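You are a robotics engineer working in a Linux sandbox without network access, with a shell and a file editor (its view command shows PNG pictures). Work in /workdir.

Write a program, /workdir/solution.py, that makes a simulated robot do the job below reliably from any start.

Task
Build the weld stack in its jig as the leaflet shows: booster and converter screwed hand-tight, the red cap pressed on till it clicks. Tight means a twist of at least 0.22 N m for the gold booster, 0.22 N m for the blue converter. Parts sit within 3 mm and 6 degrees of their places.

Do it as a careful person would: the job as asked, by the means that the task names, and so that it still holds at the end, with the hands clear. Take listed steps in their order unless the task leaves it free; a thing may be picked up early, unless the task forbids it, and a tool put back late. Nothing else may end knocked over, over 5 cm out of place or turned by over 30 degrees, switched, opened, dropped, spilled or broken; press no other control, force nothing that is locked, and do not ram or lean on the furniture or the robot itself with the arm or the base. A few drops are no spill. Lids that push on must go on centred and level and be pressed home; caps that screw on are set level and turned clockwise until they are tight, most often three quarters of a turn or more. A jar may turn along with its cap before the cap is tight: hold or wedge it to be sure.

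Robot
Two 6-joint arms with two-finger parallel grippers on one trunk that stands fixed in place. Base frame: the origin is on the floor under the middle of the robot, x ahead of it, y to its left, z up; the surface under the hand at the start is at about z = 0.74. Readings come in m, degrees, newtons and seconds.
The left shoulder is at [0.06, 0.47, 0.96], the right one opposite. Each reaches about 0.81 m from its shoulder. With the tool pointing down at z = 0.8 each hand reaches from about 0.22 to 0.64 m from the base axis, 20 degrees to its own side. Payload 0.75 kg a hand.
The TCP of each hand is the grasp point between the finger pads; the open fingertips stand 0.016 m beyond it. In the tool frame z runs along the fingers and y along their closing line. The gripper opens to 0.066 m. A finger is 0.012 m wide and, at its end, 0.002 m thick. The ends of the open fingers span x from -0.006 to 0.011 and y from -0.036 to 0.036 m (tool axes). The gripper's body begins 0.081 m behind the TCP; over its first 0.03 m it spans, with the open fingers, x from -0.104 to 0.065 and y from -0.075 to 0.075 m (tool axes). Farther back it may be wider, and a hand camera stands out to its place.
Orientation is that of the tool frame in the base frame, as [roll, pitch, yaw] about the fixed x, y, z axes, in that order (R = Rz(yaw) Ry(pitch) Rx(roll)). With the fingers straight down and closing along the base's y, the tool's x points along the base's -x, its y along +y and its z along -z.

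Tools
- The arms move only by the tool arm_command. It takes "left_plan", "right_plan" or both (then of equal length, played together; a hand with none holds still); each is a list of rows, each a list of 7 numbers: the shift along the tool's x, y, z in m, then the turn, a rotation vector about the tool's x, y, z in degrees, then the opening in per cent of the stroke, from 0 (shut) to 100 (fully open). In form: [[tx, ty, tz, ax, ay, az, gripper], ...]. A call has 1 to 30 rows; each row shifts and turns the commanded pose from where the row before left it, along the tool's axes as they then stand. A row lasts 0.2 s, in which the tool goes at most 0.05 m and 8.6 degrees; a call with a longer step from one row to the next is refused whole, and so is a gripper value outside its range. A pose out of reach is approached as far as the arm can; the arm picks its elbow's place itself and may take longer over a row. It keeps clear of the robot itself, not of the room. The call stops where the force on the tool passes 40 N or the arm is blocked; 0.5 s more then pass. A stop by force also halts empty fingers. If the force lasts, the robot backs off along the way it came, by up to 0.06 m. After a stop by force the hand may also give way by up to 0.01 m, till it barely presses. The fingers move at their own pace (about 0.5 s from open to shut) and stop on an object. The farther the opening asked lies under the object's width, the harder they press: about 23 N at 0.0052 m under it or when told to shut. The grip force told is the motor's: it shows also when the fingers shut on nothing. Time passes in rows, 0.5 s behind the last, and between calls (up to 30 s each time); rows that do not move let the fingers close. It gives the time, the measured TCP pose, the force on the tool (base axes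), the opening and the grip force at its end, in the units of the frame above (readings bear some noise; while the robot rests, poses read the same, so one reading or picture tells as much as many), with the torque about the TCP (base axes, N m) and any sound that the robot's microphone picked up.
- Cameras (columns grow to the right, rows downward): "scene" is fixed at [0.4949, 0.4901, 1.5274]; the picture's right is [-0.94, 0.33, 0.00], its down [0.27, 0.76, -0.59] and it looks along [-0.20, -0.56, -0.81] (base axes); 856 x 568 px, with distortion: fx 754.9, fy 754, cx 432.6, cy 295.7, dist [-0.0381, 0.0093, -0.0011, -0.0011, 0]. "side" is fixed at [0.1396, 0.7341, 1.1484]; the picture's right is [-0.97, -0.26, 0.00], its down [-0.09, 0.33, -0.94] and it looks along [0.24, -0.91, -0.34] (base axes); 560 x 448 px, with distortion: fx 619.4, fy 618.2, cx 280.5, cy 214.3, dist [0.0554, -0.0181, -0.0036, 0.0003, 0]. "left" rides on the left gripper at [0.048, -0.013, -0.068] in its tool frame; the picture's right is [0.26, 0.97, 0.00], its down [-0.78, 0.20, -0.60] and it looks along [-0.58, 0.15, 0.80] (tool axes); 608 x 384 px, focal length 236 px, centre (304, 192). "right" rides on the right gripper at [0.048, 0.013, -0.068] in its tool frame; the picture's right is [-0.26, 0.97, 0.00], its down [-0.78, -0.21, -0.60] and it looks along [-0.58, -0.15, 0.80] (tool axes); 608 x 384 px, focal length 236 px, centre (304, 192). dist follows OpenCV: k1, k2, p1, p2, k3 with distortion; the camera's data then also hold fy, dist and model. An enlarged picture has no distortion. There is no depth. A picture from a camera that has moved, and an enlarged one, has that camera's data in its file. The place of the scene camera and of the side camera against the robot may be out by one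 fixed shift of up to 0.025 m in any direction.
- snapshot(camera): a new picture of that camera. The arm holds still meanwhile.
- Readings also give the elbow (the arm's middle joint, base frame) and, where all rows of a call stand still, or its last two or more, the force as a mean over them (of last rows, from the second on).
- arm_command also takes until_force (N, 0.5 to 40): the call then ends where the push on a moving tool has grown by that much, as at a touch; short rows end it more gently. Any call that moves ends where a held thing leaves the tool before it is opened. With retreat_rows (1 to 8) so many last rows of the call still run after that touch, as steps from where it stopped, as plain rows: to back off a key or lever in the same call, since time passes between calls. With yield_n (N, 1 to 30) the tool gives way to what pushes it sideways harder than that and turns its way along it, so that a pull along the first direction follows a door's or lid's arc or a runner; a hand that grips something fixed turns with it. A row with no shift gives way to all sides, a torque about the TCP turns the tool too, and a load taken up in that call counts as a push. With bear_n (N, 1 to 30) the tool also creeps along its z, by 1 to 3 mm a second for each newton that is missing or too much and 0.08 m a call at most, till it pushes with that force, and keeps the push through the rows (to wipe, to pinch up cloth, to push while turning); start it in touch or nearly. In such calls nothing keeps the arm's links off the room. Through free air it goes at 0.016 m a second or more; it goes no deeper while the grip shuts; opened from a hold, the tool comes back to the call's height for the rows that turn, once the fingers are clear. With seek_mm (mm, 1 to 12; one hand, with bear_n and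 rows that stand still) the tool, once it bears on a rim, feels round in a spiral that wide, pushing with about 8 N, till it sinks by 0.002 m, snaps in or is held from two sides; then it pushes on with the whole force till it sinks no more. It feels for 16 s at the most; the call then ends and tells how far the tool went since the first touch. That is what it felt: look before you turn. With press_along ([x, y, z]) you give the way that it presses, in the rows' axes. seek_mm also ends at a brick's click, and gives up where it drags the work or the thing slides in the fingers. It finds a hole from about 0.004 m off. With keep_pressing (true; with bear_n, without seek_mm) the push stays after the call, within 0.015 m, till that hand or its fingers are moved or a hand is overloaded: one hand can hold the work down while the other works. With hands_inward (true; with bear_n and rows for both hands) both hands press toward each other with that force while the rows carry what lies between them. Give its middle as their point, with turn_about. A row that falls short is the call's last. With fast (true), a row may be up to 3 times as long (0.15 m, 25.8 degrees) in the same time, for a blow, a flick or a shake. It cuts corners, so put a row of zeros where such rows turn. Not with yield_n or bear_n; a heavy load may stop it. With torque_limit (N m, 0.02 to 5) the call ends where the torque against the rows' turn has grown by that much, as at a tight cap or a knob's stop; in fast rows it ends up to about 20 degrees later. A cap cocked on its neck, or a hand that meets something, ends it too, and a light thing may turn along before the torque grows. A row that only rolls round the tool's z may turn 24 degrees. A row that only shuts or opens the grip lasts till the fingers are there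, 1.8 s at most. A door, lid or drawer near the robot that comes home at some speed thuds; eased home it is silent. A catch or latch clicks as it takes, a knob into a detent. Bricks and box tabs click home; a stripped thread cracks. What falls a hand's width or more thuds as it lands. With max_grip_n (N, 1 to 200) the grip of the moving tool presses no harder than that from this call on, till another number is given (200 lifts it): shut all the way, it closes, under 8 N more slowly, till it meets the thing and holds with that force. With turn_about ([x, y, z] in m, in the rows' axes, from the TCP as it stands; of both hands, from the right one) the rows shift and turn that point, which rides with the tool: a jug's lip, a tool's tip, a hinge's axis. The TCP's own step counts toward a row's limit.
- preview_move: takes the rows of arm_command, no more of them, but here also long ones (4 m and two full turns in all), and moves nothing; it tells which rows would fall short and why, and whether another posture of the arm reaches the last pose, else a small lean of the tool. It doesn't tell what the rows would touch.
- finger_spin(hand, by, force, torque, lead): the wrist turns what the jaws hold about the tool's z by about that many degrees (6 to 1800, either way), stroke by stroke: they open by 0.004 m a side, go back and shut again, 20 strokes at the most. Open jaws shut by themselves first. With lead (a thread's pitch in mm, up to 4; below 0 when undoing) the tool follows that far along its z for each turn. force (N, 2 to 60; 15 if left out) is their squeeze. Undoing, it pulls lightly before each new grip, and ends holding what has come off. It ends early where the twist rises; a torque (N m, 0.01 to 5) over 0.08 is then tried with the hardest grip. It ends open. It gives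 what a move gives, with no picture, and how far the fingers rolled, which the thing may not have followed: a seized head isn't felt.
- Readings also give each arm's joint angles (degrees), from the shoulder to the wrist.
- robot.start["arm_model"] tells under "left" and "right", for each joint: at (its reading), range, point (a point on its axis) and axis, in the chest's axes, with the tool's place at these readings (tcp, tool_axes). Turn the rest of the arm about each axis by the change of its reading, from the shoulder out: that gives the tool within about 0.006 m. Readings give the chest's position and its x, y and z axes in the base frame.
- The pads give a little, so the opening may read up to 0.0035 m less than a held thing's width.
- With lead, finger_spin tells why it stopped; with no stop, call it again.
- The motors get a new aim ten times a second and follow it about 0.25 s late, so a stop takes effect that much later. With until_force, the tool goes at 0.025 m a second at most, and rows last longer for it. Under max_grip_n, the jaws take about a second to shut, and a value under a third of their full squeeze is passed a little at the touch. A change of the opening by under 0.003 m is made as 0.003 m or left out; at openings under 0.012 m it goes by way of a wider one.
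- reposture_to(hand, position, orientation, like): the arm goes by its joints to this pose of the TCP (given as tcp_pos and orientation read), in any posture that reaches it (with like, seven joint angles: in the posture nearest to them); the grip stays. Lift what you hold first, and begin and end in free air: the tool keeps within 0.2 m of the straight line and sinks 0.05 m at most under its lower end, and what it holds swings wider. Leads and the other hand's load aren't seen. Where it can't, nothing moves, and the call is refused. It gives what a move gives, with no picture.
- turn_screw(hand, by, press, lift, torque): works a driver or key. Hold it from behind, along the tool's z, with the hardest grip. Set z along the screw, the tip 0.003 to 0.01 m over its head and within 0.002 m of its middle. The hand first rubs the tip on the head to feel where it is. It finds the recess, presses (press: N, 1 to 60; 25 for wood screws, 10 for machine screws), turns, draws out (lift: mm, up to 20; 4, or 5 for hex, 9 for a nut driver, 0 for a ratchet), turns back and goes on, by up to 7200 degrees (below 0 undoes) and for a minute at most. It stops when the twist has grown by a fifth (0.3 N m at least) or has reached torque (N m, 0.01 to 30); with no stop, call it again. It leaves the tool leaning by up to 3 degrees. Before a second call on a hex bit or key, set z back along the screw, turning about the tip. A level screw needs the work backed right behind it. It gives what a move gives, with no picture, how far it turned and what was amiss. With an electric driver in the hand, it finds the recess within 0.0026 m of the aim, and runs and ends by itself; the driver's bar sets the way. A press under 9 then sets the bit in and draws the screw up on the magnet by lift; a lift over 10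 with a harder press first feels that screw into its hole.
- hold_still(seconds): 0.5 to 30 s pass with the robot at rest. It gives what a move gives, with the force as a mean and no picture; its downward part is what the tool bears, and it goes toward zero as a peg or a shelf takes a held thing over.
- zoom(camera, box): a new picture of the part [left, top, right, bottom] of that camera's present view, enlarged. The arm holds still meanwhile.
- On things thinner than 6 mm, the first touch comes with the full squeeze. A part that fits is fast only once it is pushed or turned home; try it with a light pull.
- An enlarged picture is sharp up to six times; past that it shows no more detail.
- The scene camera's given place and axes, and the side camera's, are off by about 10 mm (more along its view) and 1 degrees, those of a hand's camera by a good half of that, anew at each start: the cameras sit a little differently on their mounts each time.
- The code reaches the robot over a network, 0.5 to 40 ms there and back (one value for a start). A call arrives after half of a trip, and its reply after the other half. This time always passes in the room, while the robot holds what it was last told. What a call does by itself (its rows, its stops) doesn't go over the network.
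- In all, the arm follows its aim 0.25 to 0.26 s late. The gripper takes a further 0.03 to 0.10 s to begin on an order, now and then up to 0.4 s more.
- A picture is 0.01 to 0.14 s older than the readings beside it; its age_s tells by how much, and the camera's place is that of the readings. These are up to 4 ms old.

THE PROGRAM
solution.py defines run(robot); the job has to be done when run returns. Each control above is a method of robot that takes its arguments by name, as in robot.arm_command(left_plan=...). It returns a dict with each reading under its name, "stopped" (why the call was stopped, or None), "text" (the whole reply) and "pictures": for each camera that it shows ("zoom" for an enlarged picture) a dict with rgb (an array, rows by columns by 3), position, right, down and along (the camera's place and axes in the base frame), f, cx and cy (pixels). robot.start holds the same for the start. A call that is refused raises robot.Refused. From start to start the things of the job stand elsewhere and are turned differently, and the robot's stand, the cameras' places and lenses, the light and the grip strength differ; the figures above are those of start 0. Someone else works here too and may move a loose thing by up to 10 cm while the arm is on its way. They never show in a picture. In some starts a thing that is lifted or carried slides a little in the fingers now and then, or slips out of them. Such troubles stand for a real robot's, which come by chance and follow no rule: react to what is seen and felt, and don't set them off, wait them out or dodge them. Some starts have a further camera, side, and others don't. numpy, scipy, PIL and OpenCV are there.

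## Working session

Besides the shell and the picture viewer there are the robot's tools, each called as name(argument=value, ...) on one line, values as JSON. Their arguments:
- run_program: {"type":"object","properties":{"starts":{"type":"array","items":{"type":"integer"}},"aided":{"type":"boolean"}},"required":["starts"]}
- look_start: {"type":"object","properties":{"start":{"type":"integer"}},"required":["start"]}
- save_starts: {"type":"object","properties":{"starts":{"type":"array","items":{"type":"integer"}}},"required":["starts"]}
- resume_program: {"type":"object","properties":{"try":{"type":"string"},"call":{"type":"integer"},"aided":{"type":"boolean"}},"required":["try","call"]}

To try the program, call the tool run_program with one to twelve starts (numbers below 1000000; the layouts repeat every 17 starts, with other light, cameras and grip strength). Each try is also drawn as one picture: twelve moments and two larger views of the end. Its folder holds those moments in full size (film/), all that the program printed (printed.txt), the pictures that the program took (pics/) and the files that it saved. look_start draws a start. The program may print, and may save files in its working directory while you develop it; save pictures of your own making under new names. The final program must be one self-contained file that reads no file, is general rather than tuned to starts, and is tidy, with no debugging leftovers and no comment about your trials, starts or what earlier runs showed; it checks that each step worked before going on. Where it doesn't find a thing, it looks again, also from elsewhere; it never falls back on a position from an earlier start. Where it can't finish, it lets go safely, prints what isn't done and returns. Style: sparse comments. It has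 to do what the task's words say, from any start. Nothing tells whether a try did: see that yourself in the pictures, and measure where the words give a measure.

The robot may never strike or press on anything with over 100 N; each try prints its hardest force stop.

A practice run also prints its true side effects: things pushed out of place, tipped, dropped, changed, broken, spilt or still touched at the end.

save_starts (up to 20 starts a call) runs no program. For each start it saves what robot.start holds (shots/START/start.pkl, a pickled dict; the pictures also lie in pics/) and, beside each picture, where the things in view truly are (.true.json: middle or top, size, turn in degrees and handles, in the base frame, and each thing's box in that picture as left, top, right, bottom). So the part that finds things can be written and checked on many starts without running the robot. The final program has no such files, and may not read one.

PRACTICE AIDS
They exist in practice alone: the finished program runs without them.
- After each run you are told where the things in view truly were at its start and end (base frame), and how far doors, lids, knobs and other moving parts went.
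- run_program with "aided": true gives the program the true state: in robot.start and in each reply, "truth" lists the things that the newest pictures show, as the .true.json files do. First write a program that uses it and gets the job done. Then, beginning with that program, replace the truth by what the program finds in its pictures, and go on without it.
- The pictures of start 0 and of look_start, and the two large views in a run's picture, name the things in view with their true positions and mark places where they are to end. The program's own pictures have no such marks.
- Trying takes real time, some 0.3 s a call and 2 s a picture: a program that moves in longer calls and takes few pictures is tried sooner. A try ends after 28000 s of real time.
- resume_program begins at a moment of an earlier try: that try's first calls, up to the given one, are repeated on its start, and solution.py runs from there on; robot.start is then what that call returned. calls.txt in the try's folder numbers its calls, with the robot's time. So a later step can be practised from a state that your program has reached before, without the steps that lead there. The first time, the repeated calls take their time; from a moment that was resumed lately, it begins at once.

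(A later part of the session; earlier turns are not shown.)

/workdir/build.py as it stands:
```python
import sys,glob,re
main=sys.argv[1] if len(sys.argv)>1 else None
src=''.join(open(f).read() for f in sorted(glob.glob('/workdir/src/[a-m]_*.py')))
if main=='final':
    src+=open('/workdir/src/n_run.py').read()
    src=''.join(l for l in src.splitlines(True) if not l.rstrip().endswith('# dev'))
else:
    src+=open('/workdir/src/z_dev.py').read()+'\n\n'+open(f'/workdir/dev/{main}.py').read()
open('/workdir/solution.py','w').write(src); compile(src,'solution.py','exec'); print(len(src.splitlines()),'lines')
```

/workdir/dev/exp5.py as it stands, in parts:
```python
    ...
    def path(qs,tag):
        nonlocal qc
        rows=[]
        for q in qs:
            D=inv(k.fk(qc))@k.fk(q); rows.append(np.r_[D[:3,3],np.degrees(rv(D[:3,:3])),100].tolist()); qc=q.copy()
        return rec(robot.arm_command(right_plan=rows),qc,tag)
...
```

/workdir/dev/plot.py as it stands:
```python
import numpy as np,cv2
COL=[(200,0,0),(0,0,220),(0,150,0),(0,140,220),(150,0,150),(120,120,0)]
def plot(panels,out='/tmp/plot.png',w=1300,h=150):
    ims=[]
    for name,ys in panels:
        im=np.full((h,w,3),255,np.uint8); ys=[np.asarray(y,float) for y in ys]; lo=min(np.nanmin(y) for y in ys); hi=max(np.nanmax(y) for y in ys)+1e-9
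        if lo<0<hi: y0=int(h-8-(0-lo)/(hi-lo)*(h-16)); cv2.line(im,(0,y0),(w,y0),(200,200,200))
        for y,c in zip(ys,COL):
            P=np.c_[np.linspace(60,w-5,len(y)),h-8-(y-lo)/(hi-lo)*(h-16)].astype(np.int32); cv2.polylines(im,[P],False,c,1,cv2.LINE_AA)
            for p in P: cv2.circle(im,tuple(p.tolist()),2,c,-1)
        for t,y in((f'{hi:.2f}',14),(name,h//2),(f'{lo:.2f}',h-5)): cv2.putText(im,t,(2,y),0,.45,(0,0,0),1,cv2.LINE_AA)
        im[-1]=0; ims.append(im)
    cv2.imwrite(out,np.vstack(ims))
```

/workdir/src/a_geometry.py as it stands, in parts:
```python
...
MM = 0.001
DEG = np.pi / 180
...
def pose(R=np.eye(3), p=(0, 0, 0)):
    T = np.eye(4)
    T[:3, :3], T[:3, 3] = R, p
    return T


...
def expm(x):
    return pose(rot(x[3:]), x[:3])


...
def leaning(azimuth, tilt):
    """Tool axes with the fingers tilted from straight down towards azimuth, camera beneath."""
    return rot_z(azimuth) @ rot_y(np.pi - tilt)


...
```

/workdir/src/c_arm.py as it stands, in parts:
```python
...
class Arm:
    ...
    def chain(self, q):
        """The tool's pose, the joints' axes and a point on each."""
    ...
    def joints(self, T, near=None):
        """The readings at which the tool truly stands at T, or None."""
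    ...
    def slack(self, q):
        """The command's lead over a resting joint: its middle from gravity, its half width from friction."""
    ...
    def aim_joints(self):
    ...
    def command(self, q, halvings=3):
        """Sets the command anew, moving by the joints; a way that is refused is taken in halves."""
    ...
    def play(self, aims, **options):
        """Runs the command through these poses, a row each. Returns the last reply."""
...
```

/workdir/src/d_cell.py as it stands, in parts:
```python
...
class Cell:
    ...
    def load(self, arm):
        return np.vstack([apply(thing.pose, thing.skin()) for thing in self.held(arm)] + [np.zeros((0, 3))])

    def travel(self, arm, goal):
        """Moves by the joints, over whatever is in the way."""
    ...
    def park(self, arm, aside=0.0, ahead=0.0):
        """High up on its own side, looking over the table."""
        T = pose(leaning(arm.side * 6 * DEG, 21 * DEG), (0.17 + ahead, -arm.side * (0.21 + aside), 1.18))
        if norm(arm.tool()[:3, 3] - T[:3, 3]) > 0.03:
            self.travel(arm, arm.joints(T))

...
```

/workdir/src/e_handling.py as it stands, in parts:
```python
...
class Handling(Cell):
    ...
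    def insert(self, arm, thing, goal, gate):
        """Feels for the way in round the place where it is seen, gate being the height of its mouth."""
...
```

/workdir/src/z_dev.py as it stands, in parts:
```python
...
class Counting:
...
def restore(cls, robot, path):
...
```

```bash
cd /workdir && cat > dev/t3.py <<'E'
def run(robot):
    job=restore(Handling,Counting(robot),'/workdir/runs/015_start0/ck_109.pkl')
    for arm in job.arms: arm.weight=0
    job.park(job.arms[1]); arm=job.arms[0]; log=[]
    T=pose(leaning(.5,10*DEG),(.36,-.25,.93)); job.travel(arm,arm.joints(T))
    for ax in(5,3,1):
        arm.command(arm.q+arm.slack(arm.q)[0])
        d=np.zeros(6); d[ax]=(.1*MM if ax<3 else .04*DEG)
        arm.play([arm.aim@expm(d*50)])
        for s in range(110):
            arm.play([arm.aim@expm(d)]); log.append((ax,arm.aim,arm.aim_joints(),arm.q,arm.reading))
    pickle.dump(log,open('log.pkl','wb'))
E
python3 build.py t3; cat > /tmp/q.py <<'E'
import pickle,numpy as np,sys
sys.path.insert(0,'/workdir/dev')
from plot import plot
log=pickle.load(open('/workdir/runs/026_start0/log.pkl','rb'))
C=np.degrees([l[2] for l in log]);Q=np.degrees([l[3] for l in log])
for k in range(3): C[k*110:k*110+110]-=C[k*110]; Q[k*110:k*110+110]-=Q[k*110]
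plot([(f'J{j+1}',[C[:,j],Q[:,j]]) for j in range(6)],w=1500,h=160)
E
```

```text
1477 lines
```

resume_program(try="015_start0", call=109)

```text
start 0: the program ran to its end; ended at 372 s after 338 calls; force stops 0; side effects: none; picture: runs/026_start0/film.png
truly, at the start (base frame, m): silver horn middle [0.361, 0.04, 0.778], turned 89.0 degrees; copper washer middle [0.545, 0.14, 0.756], turned -84.0 degrees; black mounting ring middle [0.323, 0.185, 0.747], turned 24.0 degrees; copper washer middle [0.551, 0.082, 0.756], turned -84.0 degrees; gold booster middle [0.548, -0.131, 0.761], turned -93.0 degrees; blue converter middle [0.45, -0.147, 0.761], turned 111.0 degrees; red dust cap middle [0.361, -0.085, 0.748], turned 89.0 degrees; washer holder middle [0.548, 0.111, 0.749], turned -84.0 degrees; leaflet middle [0.71, -0.041, 0.873], turned -87.0 degrees
truly, at the end (base frame, m): silver horn middle [0.361, 0.04, 0.778], turned 89.0 degrees; copper washer middle [0.545, 0.14, 0.756], turned -84.0 degrees; black mounting ring middle [0.323, 0.185, 0.747], turned 24.0 degrees; copper washer middle [0.551, 0.082, 0.756], turned -84.0 degrees; gold booster middle [0.548, -0.131, 0.761], turned -93.0 degrees; blue converter middle [0.45, -0.147, 0.761], turned 111.0 degrees; red dust cap middle [0.361, -0.085, 0.748], turned 89.0 degrees; leaflet middle [0.71, -0.041, 0.873], turned -87.0 degrees; washer holder middle [0.548, 0.111, 0.749], turned -84.0 degrees
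```

```bash
python3 /tmp/q.py
```

```text
(no output)
```

View /tmp/plot.png

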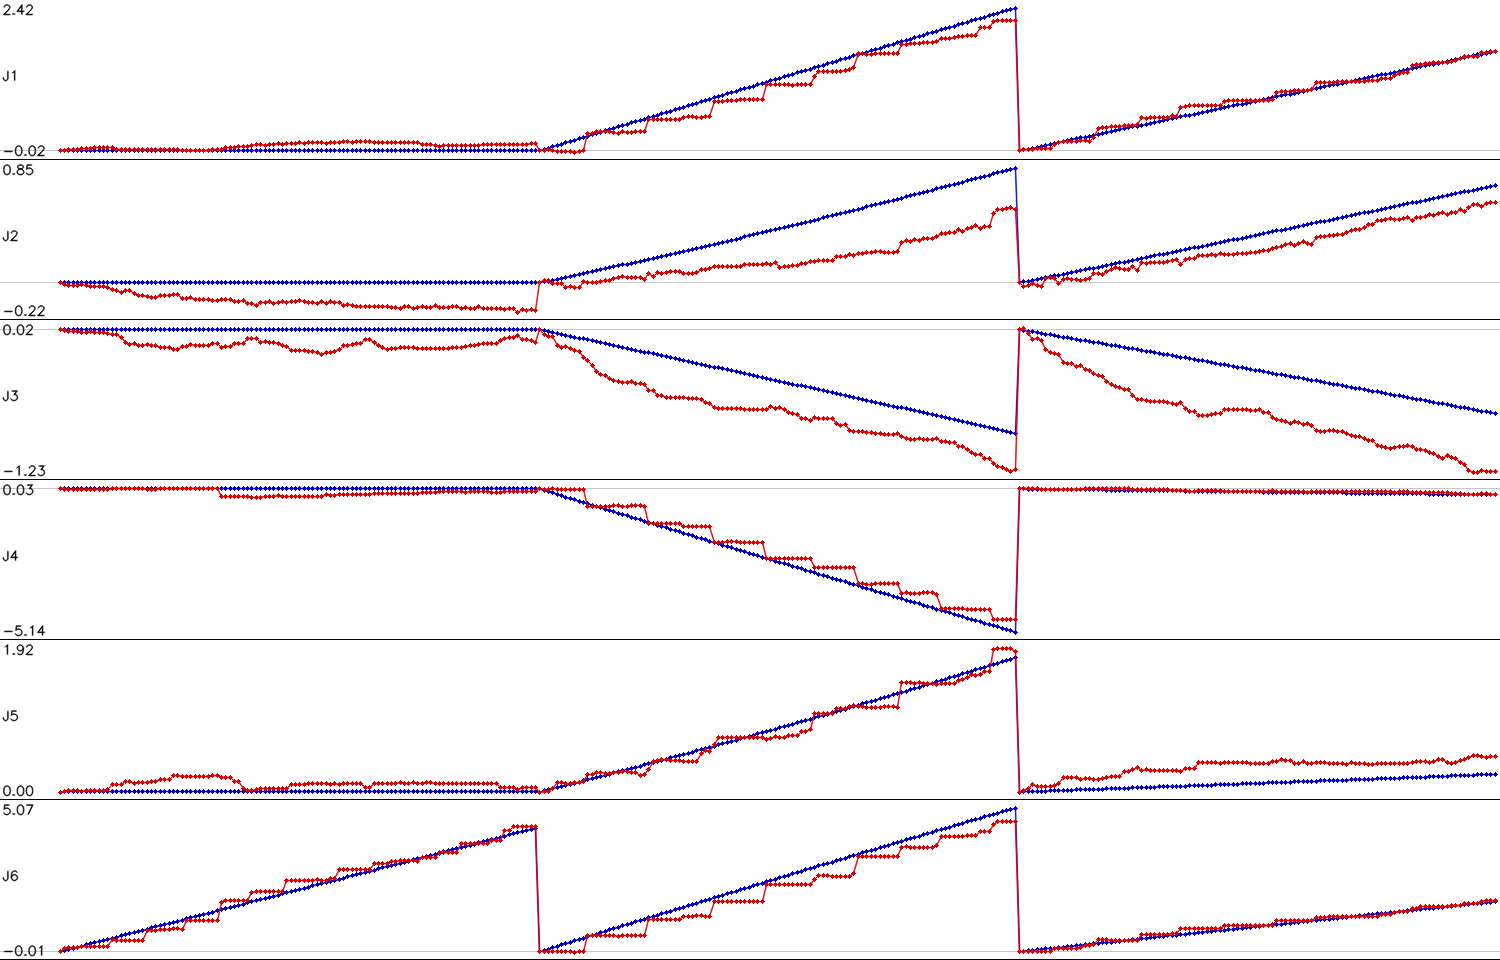

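```bash
cd /workdir && cat > dev/t3.py <<'E'
def run(robot):
    job=restore(Handling,Counting(robot),'/workdir/runs/015_start0/ck_109.pkl')
    for arm in job.arms: arm.weight=0
    job.park(job.arms[1]); arm=job.arms[0]; log=[]
    T=pose(leaning(.6,25*DEG),(.465,-.012,.93))
    for blip in(0,.3,.8):
        job.travel(arm,arm.joints(T)); c=arm.q+arm.slack(arm.q)[0]; arm.command(c)
        for s in range(110):
            c=c+np.array([.015,0,.025,.04,.03,.04])*DEG
            arm.play([arm.chain(c+np.array([0,-blip,0,0,0,0])*DEG)[0],arm.chain(c)[0]]); log.append((0,arm.aim,arm.aim_joints(),arm.q,arm.reading))
    pickle.dump(log,open('log.pkl','wb'))
E
python3 build.py t3; sed -i 's/026_/027_/' /tmp/q.py
```

```text
1476 lines
```

resume_program(try="015_start0", call=109)

```text
start 0: the program ran to its end; ended at 440 s after 337 calls; force stops 0; side effects: none; picture: runs/027_start0/film.png
truly, at the start (base frame, m): silver horn middle [0.361, 0.04, 0.778], turned 89.0 degrees; copper washer middle [0.545, 0.14, 0.756], turned -84.0 degrees; black mounting ring middle [0.323, 0.185, 0.747], turned 24.0 degrees; copper washer middle [0.551, 0.082, 0.756], turned -84.0 degrees; gold booster middle [0.548, -0.131, 0.761], turned -93.0 degrees; blue converter middle [0.45, -0.147, 0.761], turned 111.0 degrees; red dust cap middle [0.361, -0.085, 0.748], turned 89.0 degrees; washer holder middle [0.548, 0.111, 0.749], turned -84.0 degrees; leaflet middle [0.71, -0.041, 0.873], turned -87.0 degrees
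truly, at the end (base frame, m): silver horn middle [0.361, 0.04, 0.778], turned 89.0 degrees; copper washer middle [0.545, 0.14, 0.756], turned -84.0 degrees; black mounting ring middle [0.323, 0.185, 0.747], turned 24.0 degrees; copper washer middle [0.551, 0.082, 0.756], turned -84.0 degrees; gold booster middle [0.548, -0.131, 0.761], turned -93.0 degrees; blue converter middle [0.45, -0.147, 0.761], turned 111.0 degrees; red dust cap middle [0.361, -0.085, 0.748], turned 89.0 degrees; washer holder middle [0.548, 0.111, 0.749], turned -84.0 degrees; leaflet middle [0.71, -0.041, 0.873], turned -87.0 degrees
```

```bash
python3 /tmp/q.py
```

```text
(no output)
```

View /tmp/plot.png

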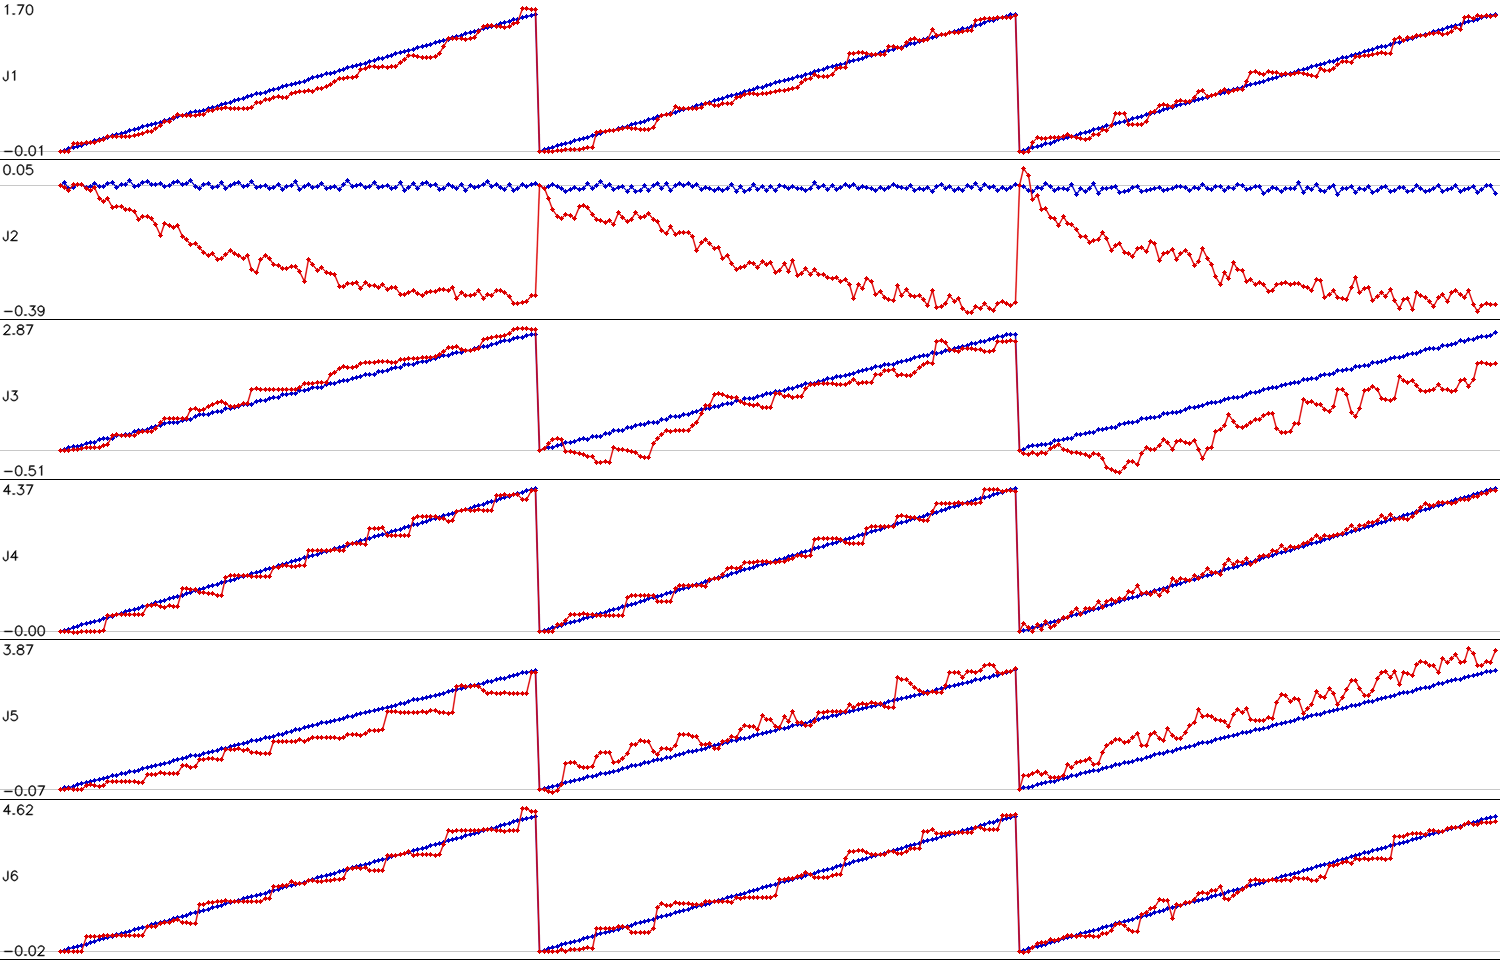

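```bash
cd /workdir && wc -l src/* dev/*.py && cat build.py && cat src/a_geometry.py
```

```text
   300 src/a_geometry.py
   227 src/b_vision.py
   262 src/c_arm.py
   361 src/d_cell.py
   201 src/e_handling.py
    38 src/f_stack.py
    74 src/z_dev.py
    23 dev/ana1.py
    37 dev/ana2.py
    32 dev/ana3.py
    18 dev/col1.py
    46 dev/exp1.py
    20 dev/exp2.py
    43 dev/exp3.py
    36 dev/exp4.py
    26 dev/exp5.py
    16 dev/exp6.py
    19 dev/exp7.py
     8 dev/exp8.py
    49 dev/kin.py
    12 dev/layouts.py
    34 dev/models.py
    13 dev/mont.py
    13 dev/plot.py
    61 dev/shape.py
    12 dev/t1.py
    15 dev/t2.py
    11 dev/t3.py
    10 dev/t4.py
   175 dev/vis.py
  2192 total
import sys,glob,re
main=sys.argv[1] if len(sys.argv)>1 else None
src=''.join(open(f).read() for f in sorted(glob.glob('/workdir/src/[a-m]_*.py')))
if main=='final':
    src+=open('/workdir/src/n_run.py').read()
    src=''.join(l for l in src.splitlines(True) if not l.rstrip().endswith('# dev'))
else:
    src+=open('/workdir/src/z_dev.py').read()+'\n\n'+open(f'/workdir/dev/{main}.py').read()
open('/workdir/solution.py','w').write(src); compile(src,'solution.py','exec'); print(len(src.splitlines()),'lines')
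"""Builds the weld stack in its jig: horn, washer, booster, ring, washer, converter, cap.

The arms are calibrated against the jig, which also fixes the frame used throughout.
Things are found by colour and measured by fitting their edges. One hand works while the
other one's camera watches from the side.
"""
import copy
import itertools

import cv2
import numpy as np
from scipy.linalg import block_diag
from scipy.optimize import least_squares
from scipy.spatial import ConvexHull
from scipy.spatial.transform import Rotation

MM = 0.001
DEG = np.pi / 180
TABLE = 0.74
UP = np.array([0.0, 0.0, 1.0])
norm = np.linalg.norm


class Trouble(Exception):
    """A step went wrong and may be tried again."""


# ---------------------------------------------------------------- poses

def rot_x(a):
    c, s = np.cos(a), np.sin(a)
    return np.array([[1, 0, 0], [0, c, -s], [0, s, c]])


def rot_y(a):
    c, s = np.cos(a), np.sin(a)
    return np.array([[c, 0, s], [0, 1, 0], [-s, 0, c]])


def rot_z(a):
    c, s = np.cos(a), np.sin(a)
    return np.array([[c, -s, 0], [s, c, 0], [0, 0, 1]])


def rot(vector):
    return cv2.Rodrigues(np.array(vector, float))[0]


def pose(R=np.eye(3), p=(0, 0, 0)):
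    T = np.eye(4)
    T[:3, :3], T[:3, 3] = R, p
    return T


def inv(T):
    return pose(T[:3, :3].T, -T[:3, :3].T @ T[:3, 3])


def expm(x):
    return pose(rot(x[3:]), x[:3])


def logm(T):
    return np.concatenate([T[:3, 3], Rotation.from_matrix(T[:3, :3]).as_rotvec()])


def moved(T, shift):
    return pose(T[:3, :3], T[:3, 3] + shift)


def apply(T, points):
    return points @ T[:3, :3].T + T[:3, 3]


def unit(v):
    return v / (norm(v, axis=-1, keepdims=True) + 1e-12)


def heading(v):
    return np.arctan2(v[1], v[0])


def angle(a, b):
    return np.arctan2(norm(np.cross(a, b)), a @ b)


def leaning(azimuth, tilt):
    """Tool axes with the fingers tilted from straight down towards azimuth, camera beneath."""
    return rot_z(azimuth) @ rot_y(np.pi - tilt)


def spread(mm, degrees, R=np.eye(3)):
    """Covariance of a pose with axes R, from its deviations along and about the outer axes."""
    sd = np.concatenate([np.broadcast_to(mm, 3) * MM, np.broadcast_to(degrees, 3) * DEG])
    turn = block_diag(R, R)
    return turn.T @ np.diag(sd ** 2) @ turn


# ---------------------------------------------------------------- shapes

class Profile:
    """A solid given by a closed outline in mm that runs from the bottom outwards and up."""

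    def __init__(self, outline, at=(0, 0), faint=()):
        self.outline = np.array(outline, float) * MM
        self.at = np.array([*at, 0]) * MM
        self.faint = faint
        self.sides = list(zip(self.outline, np.roll(self.outline, -1, 0)))
        half = np.broadcast_to(self.outline[:, :-1].max(0), 2)
        self.box = np.array([[*-half, self.outline[:, -1].min()], [*half, self.outline[:, -1].max()]])

    def blocks(self, start, way, length):
        start = start - self.at
        ends = (self.box[:, None] - start) / np.where(abs(way) < 1e-9, 1e-9, way)
        near = np.maximum(ends.min(0).max(1), 1.2 * MM)
        far = np.minimum(ends.max(0).min(1), length)
        hit = far > near
        steps = near[hit, None] + (far - near)[hit, None] * np.linspace(0.02, 0.99, 28) ** 1.4
        points = start[hit, None] + way[hit, None] * steps[..., None]
        inside = np.zeros(steps.shape, bool)
        z = points[..., 2]
        for a, b in self.sides:
            if a[-1] != b[-1]:
                section = a + ((z - a[-1]) / (b[-1] - a[-1]))[..., None] * (b - a)
                inside ^= ((a[-1] > z) != (b[-1] > z)) & self.within(points, section)
        hit[hit] = inside.any(1)
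        return hit


class Lathe(Profile):
    """Outline of (radius, z)."""

    @staticmethod
    def within(points, section):
        return np.hypot(points[..., 0], points[..., 1]) < section[..., 0]

    def edges(self, eye):
        eye = eye - self.at
        turn = np.arange(48) * 2 * np.pi / 48
        ring = np.stack([np.cos(turn), np.sin(turn), 0 * turn], 1)
        along = np.linspace(0.08, 0.92, 12)[:, None]
        normals = [unit(np.array([b[1] - a[1], a[0] - b[0]])) for a, b in self.sides]
        for i, ((r, z), (r2, z2)) in enumerate(self.sides):
            if r > 0 and i not in self.faint:
                points = ring * r + UP * z
                facing = [((ring * n[0] + UP * n[1]) * (eye - points)).sum(1) > 0
                          for n in (normals[i - 1], normals[i])]
                shown = facing[0] | facing[1]
                yield points[shown] + self.at, ring[shown] @ rot_z(np.pi / 2).T
            if r == r2 and z2 - z > 3 * MM and r < norm(eye[:2]):
                for side in (1, -1):
                    out = rot_z(heading(eye) + side * np.arccos(r / norm(eye[:2])))[:, 0]
                    yield out * r + UP * (z + along * (z2 - z)) + self.at, np.tile(UP, (12, 1))


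class Block(Profile):
    """Outline of (half length, half width, z)."""

    @staticmethod
    def within(points, section):
        return (abs(points[..., :2]) < section[..., :2]).all(-1)

    def edges(self, eye):
        axes = np.eye(3)

        def shown(point, *faces):
            for i, k, side in faces:
                a, b = self.sides[i]
                if (eye - point) @ (axes[k] * side * (b[2] - a[2]) + UP * (a[k] - b[k])) > 0:
                    return True
            return False

        across, along = np.linspace(-0.88, 0.88, 16)[:, None], np.linspace(0.15, 0.85, 6)[:, None]
        for i, (a, b) in enumerate(self.sides):
            if a[0] == 0:
                continue
            for k, side in itertools.product((0, 1), (1, -1)):
                middle = axes[k] * side * a[k] + UP * a[2]
                if i not in self.faint and shown(middle, (i - 1, k, side), (i, k, side)):
                    yield middle + across * axes[1 - k] * a[1 - k], np.tile(axes[1 - k], (16, 1))
            for corner in itertools.product((1, -1), (1, -1), (1,)):
                if abs(b[2] - a[2]) > 4 * MM and shown(a * corner, (i, 0, corner[0]), (i, 1, corner[1])):
                    yield (a + along * (b - a)) * corner, np.tile(unit((b - a) * corner), (6, 1))


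class Wire:
    """Straight edges between pairs of points in mm."""

    def __init__(self, pairs):
        self.pairs = np.array(pairs, float) * MM

    def edges(self, eye):
        for a, b in self.pairs:
            yield a + np.linspace(0.06, 0.94, 24)[:, None] * (b - a), np.tile(unit(b - a), (24, 1))

    def blocks(self, start, way, length):
        return np.zeros(len(start), bool)


class Hull:
    """A convex piece of the hand, from sections (z, x from, x to, y from, y to) in mm."""

    def __init__(self, *sections):
        rings = np.array([[(x0, y0, z), (x1, y0, z), (x1, y1, z), (x0, y1, z)]
                          for z, x0, x1, y0, y1 in sections], float) * MM
        self.planes = ConvexHull(rings.reshape(-1, 3)).equations
        pairs = [(ring[k - 1], ring[k]) for ring in rings[[0, -1]] for k in range(4)]
        pairs += [pair for a, b in zip(rings, rings[1:]) for pair in zip(a, b)]
        points = [np.linspace(a, b, 2 + int(norm(b - a) / (8 * MM - 0.15 * a[2]))) for a, b in pairs]
        self.points = np.unique(np.vstack(points).round(5), axis=0)

    def blocks(self, start, way, length):
        depth = start @ self.planes[:, :3].T + self.planes[:, 3] - 0.7 * MM
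        rate = way @ self.planes[:, :3].T
        cross = -depth / np.where(abs(rate) < 1e-9, 1e-9, rate)
        near = np.where(rate < 0, cross, 0).max(1)
        far = np.where(rate >= 0, cross, np.inf).min(1)
        return np.maximum(near, 0) < np.minimum(far, length)


# ---------------------------------------------------------------- the things

class Thing:
    """Its pose is in the jig-fixed base frame or, while a hand holds it, in that tool's frame."""

    def __init__(self, name, solids, bounds=(), colour=None, rests=(pose(),), turn=0):
        self.name, self.solids, self.colour, self.rests, self.turn = name, solids, colour, rests, turn
        self.bounds = np.array(bounds, float) * MM
        self.height = max((b[-1] for b in self.bounds), default=0)
        self.radius = max((np.hypot(b[0], b[1]) + b[2] for b in self.bounds), default=0)
        self.size = np.hypot(self.radius, self.height / 2)
        self.pose, self.hand = None, None

    def at(self, T):
        other = copy.copy(self)
        other.pose = T
        return other

    def middle(self, T=None):
        return apply(self.pose if T is None else T, UP * self.height / 2)

    def upright(self):
        return self.pose[2, 2] > 0.99

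    def alike(self, T):
        """The poses in which it looks as it does at T."""
        return [T @ pose(rot_z(turn * DEG)) for turn in range(0, 360, self.turn or 15)]

    def skin(self):
        """Points on its bounds (half length, half width, rounding, z from, z to), in its own frame."""
        turn = np.arange(12) * np.pi / 6 + 0.01
        ring = np.stack([np.cos(turn), np.sin(turn)], 1)
        return np.array([(*xy, z) for hx, hy, r, *zs in self.bounds for z in zs
                         for xy in np.sign(ring) * (hx, hy) + ring * r])

    def distance(self, points):
        local = apply(inv(self.pose), points)[:, None]
        half, rounding, low, high = self.bounds[:, :2], *self.bounds[:, 2:].T
        off = abs(local[..., :2]) - half
        flat = norm(np.maximum(off, 0), axis=2) + np.minimum(off.max(2), 0) - rounding
        tall = np.maximum(low - local[..., 2], local[..., 2] - high)
        outside = np.hypot(np.maximum(flat, 0), np.maximum(tall, 0))
        return (outside + np.minimum(np.maximum(flat, tall), 0)).min(1)


def lying(tilt, height):
    return pose(rot_y(tilt * DEG), UP * height * MM)


def make_things():
    jig = Thing("jig", [
        Block([(0, 0, 0.7), (68, 45, 0.7), (68, 45, 8.7), (67, 44, 9.7), (0, 0, 9.7)], faint=(2, 3)),
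        Block([(28.5, 13.5, 9.7), (44.05, 28.05, 9.7), (44.05, 28.05, 29.6), (28.5, 13.5, 29.6)]),
        *[Lathe([(0, 9.7), (4.75, 10.8), (4.25, 11.8), (0, 11.7)], at, faint=(2,))
          for at in itertools.product((58, -58), (33, -33))]],
        [(68, 45, 0, 0, 12), (44, 28, 0, 10, 30)], "blue", turn=180)
    horn = Thing("horn", [
        Block([(0, 0, 0), (27.85, 12.85, 0), (27.85, 12.85, 31), (28, 21, 38.8), (28, 21, 63),
               (27, 20, 64), (0, 0, 64)], faint=(2,)),
        Lathe([(0, 64), (3.85, 64), (3.85, 75.8), (2.85, 76.8), (0, 76.8)])],
        [(28, 13, 0, 0, 35), (28, 21, 0, 35, 64), (0, 0, 4, 64, 77)], "grey", turn=180)
    booster = Thing("booster", [
        Lathe([(0, 10), (3.9, 10), (3.9, 0), (14.8, 0), (14.8, 27), (22.7, 27), (22.7, 32.7), (16.7, 32.7),
               (16.7, 62.5), (15.3, 63.9), (3.8, 63.9), (3.8, 75.6), (2.6, 76.8), (0, 76.8)], faint=(1,))],
        [(0, 0, 15, 0, 27), (0, 0, 23, 27, 33), (0, 0, 17, 33, 64), (0, 0, 4, 64, 77)], "gold",
        (lying(101.8, 28.5), pose()))
    converter = Thing("converter", [
        Lathe([(0, 10), (3.9, 10), (3.9, 0), (14.9, 0), (14.9, 13.6), (18.9, 13.6), (20.75, 15.5),
               (20.75, 62.5), (19.25, 64), (4.75, 64), (4.75, 74.2), (0, 74.2)], faint=(1,))],
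        [(0, 0, 15, 0, 14), (0, 0, 21, 14, 64), (0, 0, 5, 64, 74)], "blue", (lying(90, 20.7), pose()))
    ring = Thing("ring", [Lathe([(17.5, 0), (26.8, 0), (26.8, 13.7), (17.5, 13.7)])],
                 [(0, 0, 27, 0, 14)], "dark")
    cap = Thing("cap", [Lathe([(0, 0), (8.9, 0), (8.9, 15), (8, 15.9), (0, 15.9)])],
                [(0, 0, 9, 0, 16)], "red")
    washers = [Thing(f"{which} washer", [Lathe([(4.4, 0), (14.8, 0), (14.8, 1.8), (4.4, 1.8)])],
                     [(0, 0, 15, 0, 2)], "copper") for which in ("first", "second")]
    holder = Thing("holder", [Block([(0, 0, 0), (55, 28, 0), (55, 28, 5), (0, 0, 5)])],
                   [(55, 28, 0, 0, 5)], "pink", turn=180)
    leaflet = Thing("leaflet", [], [(100, 215, 0, 0, 330)])
    return jig, horn, booster, converter, ring, cap, washers, holder, leaflet
```

```bash
cd /workdir && cat src/b_vision.py
```

```text
# ---------------------------------------------------------------- pictures

MAT = np.array([84, 125, 111], np.float32)


class View:
    """A picture, the pose of its camera with that pose's covariance, and the hands as they stood."""

    def __init__(self, picture, camera, doubt, arms, owner=None):
        rgb = np.ascontiguousarray(picture["rgb"], np.uint8)
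        self.f = picture["f"]
        self.centre = np.array([picture["cx"], picture["cy"]]) - 0.5
        if np.any(picture.get("dist")):
            lens, ideal = (np.array([[self.f, 0, self.centre[0]], [0, fy, self.centre[1]], [0, 0, 1]])
                           for fy in (picture.get("fy", self.f), self.f))
            rgb = cv2.undistort(rgb, lens, np.array(picture["dist"], float), None, ideal)
        self.rgb = rgb  # dev
        self.image = cv2.GaussianBlur(rgb.astype(np.float32), (0, 0), 0.8)
        self.size = np.array(rgb.shape[1::-1])
        self.camera, self.doubt = camera, doubt
        self.tools = {arm.name: arm.tool() for arm in arms}
        self.hands = [(hull, inv(camera) @ arm.tool() @ T) for arm in arms for hull, T in arm.pieces()
                      if hull is FINGER or arm is not owner]
        self.masks, self.grain = None, None

    def pixel(self, local):
        return local[..., :2] / np.maximum(local[..., 2:], 1e-4) * self.f + self.centre

    def project(self, points):
        return self.pixel(apply(inv(self.camera), points))

    def on_plane(self, uv, z):
        ray = self.camera[:3, :3] @ np.append((uv - self.centre) / self.f, 1)
        return self.camera[:3, 3] + ray * (z - self.camera[2, 3]) / min(ray[2], -1e-3)

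    def scale(self, point):
        """Pixels per metre there."""
        return self.f / max(apply(inv(self.camera), point)[2], 0.01)

    def place(self, thing):
        return self.tools[thing.hand] @ thing.pose if thing.hand else thing.pose

    def shows(self, uv):
        return ((uv > 4) & (uv < self.size - 5)).all(-1)

    def lookup(self, image, uv):
        at = np.clip(np.round(uv).astype(int), 0, self.size - 1)
        return image[at[..., 1], at[..., 0]]

    def mask(self, colour):
        """Pixels of that colour, with the light evened out by the green mat."""
        if self.masks is None:
            hue, sat, val = cv2.split(cv2.cvtColor(self.image / 255, cv2.COLOR_RGB2HSV))
            green = (hue > 120) & (hue < 185) & (sat > 0.2) & (val > 0.15)
            gain = MAT / np.median(self.image[green], 0) if green.mean() > 0.03 else 1
            hue, sat, val = cv2.split(cv2.cvtColor(self.image * gain / 255, cv2.COLOR_RGB2HSV))
            mat = (hue > 135) & (hue < 182) & (sat > 0.22) & (sat < 0.55)
            self.masks = dict(
                mat=mat,
                blue=(hue > 195) & (hue < 240) & (sat > 0.45),
                gold=(hue > 35) & (hue < 70) & (sat > 0.45),
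                copper=(hue > 12) & (hue < 45) & (sat > 0.35),
                red=((hue < 14) | (hue > 348)) & (sat > 0.42) & (val > 0.25),
                pink=((hue < 8) | (hue > 295)) & (sat > 0.1) & (sat < 0.45) & (val > 0.3),
                grey=~mat & (sat < 0.3) & (hue > 100) & (hue < 300) & (val > 0.27) | (sat < 0.08) & (val > 0.4),
                dark=~mat & (sat < 0.3) & (val < 0.48),
                paper=(sat < 0.2) & (val > 0.58))
        return self.masks[colour]

    def blobs(self, colour):
        """Middles and areas of the patches of that colour."""
        mask = cv2.morphologyEx(self.mask(colour).astype(np.uint8), cv2.MORPH_OPEN, np.ones((2, 2)))
        mask = cv2.morphologyEx(mask, cv2.MORPH_CLOSE, np.ones((3, 3)))
        _, _, stats, middles = cv2.connectedComponentsWithStats(mask)
        return [(uv, area) for uv, area in zip(middles[1:], stats[1:, 4]) if area > 8]

    def agreement(self, trace, span):
        """How well the traced edges meet edges of their direction, for each shift up to span."""
        if self.grain is None:
            soft = cv2.GaussianBlur(self.image, (0, 0), 2)
            gx, gy = (cv2.Sobel(soft, cv2.CV_32F, *d) / 8 for d in ((1, 0), (0, 1)))
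            xx, xy, yy = (gx * gx).sum(2), (gx * gy).sum(2), (gy * gy).sum(2)
            self.grain = np.stack([xx - yy, 2 * xy]) / (xx + yy + 9)
        a, b = np.pad(self.grain, ((0, 0), (span, span), (span, span)))
        n = 2 * span + 1
        score = np.zeros((n, n), np.float32)
        for (u, v), (nx, ny) in zip(np.round(trace.uv).astype(int).tolist(), trace.normal.tolist()):
            score += a[v:v + n, u:u + n] * (nx * nx - ny * ny) + b[v:v + n, u:u + n] * (2 * nx * ny)
        return score / (len(trace.uv) + 10)


class Trace:
    """The visible edge points of a thing at T (in the camera's frame) and the picture's edges near them."""

    def __init__(self, view, thing, T, blockers, reach):
        self.view = view
        eye = inv(T)[:3, 3]
        edges = [edge for solid in thing.solids for edge in solid.edges(eye)]
        points, tangents = (np.vstack(column) for column in zip(*edges))
        local = apply(T, points)
        keep = (local[:, 2] > 0.01) & view.shows(view.pixel(local))
        for solid, S in [(solid, T) for solid in thing.solids] + blockers:
            back = inv(S)
            start = apply(back, local[keep])
            keep[keep] = ~solid.blocks(start, unit(back[:3, 3] - start), norm(local[keep], axis=1))
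        self.share = keep.mean()
        self.points, self.uv = points[keep], view.pixel(local[keep])
        tangent = unit(view.pixel(local[keep] + tangents[keep] @ T[:3, :3].T * 1e-4) - self.uv)
        self.normal = tangent[:, ::-1] * (1, -1)
        self.offsets = self.strength = np.zeros((len(self.uv), 1))
        if len(self.uv) and reach:
            self.find_edges(tangent, int(np.ceil(reach)) + 2)

    def find_edges(self, tangent, reach):
        steps = np.arange(-reach, reach + 1.0)
        line = self.uv[:, None] + self.normal[:, None] * steps[:, None]
        profile = np.mean([cv2.remap(self.view.image, (line + tangent[:, None] * k).astype(np.float32), None,
                                     cv2.INTER_LINEAR, borderMode=cv2.BORDER_REPLICATE)
                           for k in (-2.5, 0, 2.5)], 0)
        slope = norm(profile[:, 2:] - profile[:, :-2], axis=2) / 2
        a, b, c = slope[:, :-2], slope[:, 1:-1], slope[:, 2:]
        peaks = np.where((b >= a) & (b > c), b, 0)
        offsets = steps[2:-2] + (a - c) / np.minimum(2 * (a - 2 * b + c), -1e-6)
        best = np.argsort(-peaks, 1)[:, :4]
        self.offsets = np.take_along_axis(offsets, best, 1)
        peaks = np.take_along_axis(peaks, best, 1)
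        self.strength = peaks ** 2 / (peaks ** 2 + 16)

    def linearise(self, T):
        """How far the points have moved along their normals, and the slopes by camera and by thing."""
        local = apply(T, self.points)
        depth = np.maximum(local[:, 2:], 1e-3)
        slope = np.hstack([self.normal, -(self.normal * local[:, :2]).sum(1, keepdims=True) / depth])
        slope *= self.view.f / depth
        own = slope @ T[:3, :3]
        gone = ((self.view.pixel(local) - self.uv) * self.normal).sum(1)
        return gone, -np.hstack([slope, np.cross(local, slope)]), np.hstack([own, np.cross(self.points, own)])

    def pull(self, gone, sigma):
        off = self.offsets - gone[:, None]
        weight = self.strength * np.exp(-0.5 * np.minimum((off / sigma) ** 2, 80))
        total = weight.sum(1)
        return (weight * off).sum(1) / (total + 1e-12), total / (total + 0.15)


class Fit:
    """Shifts cameras and things, within their covariances, till model edges lie on picture edges."""

    def __init__(self, views, doubts, others=()):
        self.views, self.things, self.others = views, list(doubts), others
        self.prior = np.linalg.inv(block_diag(*[view.doubt for view in views], *doubts.values()))
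        self.moves = {item: np.eye(4) for item in views + self.things}
        self.traces, self.found, self.information = {}, {}, self.prior

    def camera(self, view):
        return view.camera @ self.moves[view]

    def pose(self, thing):
        return thing.pose @ self.moves[thing]

    def seen(self, view, thing):
        return inv(self.camera(view)) @ view.place(thing) @ self.moves.get(thing, np.eye(4))

    def trace(self, reach):
        for view, thing in itertools.product(self.views, self.things):
            blockers = [(solid, self.seen(view, other)) for other in [*self.things, *self.others]
                        if other is not thing for solid in other.solids]
            hands = view.hands if len(thing.bounds) else []
            self.traces[view, thing] = Trace(view, thing, self.seen(view, thing), blockers + hands, reach)

    def step(self, sigma, shift=None):
        items = list(self.moves)
        H = self.prior.copy()
        b = -self.prior @ np.concatenate([logm(move) for move in self.moves.values()])
        for (view, thing), trace in self.traces.items():
            gone, *slopes = trace.linearise(self.seen(view, thing))
            pull, weight = trace.pull(gone, sigma) if shift is None else (trace.normal @ shift - gone, gone * 0 + 1)
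            self.found[view, thing] = weight
            J = np.hstack(slopes)
            rows = np.concatenate([6 * items.index(item) + np.arange(6) for item in (view, thing)])
            H[np.ix_(rows, rows)] += J.T @ (J * weight[:, None]) / (2 * sigma) ** 2
            b[rows] += J.T @ (weight * pull) / (2 * sigma) ** 2
        for item, change in zip(items, np.linalg.solve(H, b).reshape(-1, 6)):
            self.moves[item] = self.moves[item] @ expm(change)
        self.information = H

    def solve(self, reach=8, finest=0.8):
        sigma = reach / 2
        while True:
            self.trace(max(2.5 * sigma, 3))
            for _ in range(5):
                self.step(sigma)
            if sigma <= finest:
                return self
            sigma = max(0.55 * sigma, finest)

    def quality(self, thing=None, view=None):
        """The share of edge points that met an edge."""
        weights = np.concatenate([w for (v, t), w in self.found.items() if thing in (t, None) and view in (v, None)])
        return weights.sum() / (len(weights) + 8)

    def covariance(self, item):
        k = 6 * list(self.moves).index(item)
        return np.linalg.inv(self.information)[k:k + 6, k:k + 6]


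def locate(view, guesses, span, others=(), tries=3):
    """The best fit among guesses (thing, covariance), each tried up to span pixels away."""
    starts = []
    for thing, doubt in guesses:
        fit = Fit([view], {thing: doubt}, others)
        fit.trace(0)
        score = view.agreement(fit.traces[view, thing], int(span))
        for _ in range(1 + tries // len(guesses)):
            v, u = np.unravel_index(score.argmax(), score.shape)
            starts.append((score[v, u], fit, np.array([u, v]) - int(span)))
            cv2.circle(score, (int(u), int(v)), 8, -9, -1)
    fits = []
    for _, fit, shift in sorted(starts, key=lambda start: -start[0])[:tries]:
        fit = copy.copy(fit)
        fit.moves, fit.traces, fit.found = dict(fit.moves), dict(fit.traces), {}
        for _ in range(3):
            fit.step(5, shift)
        fits.append(fit.solve(12))
    return max(fits, key=Fit.quality)
```

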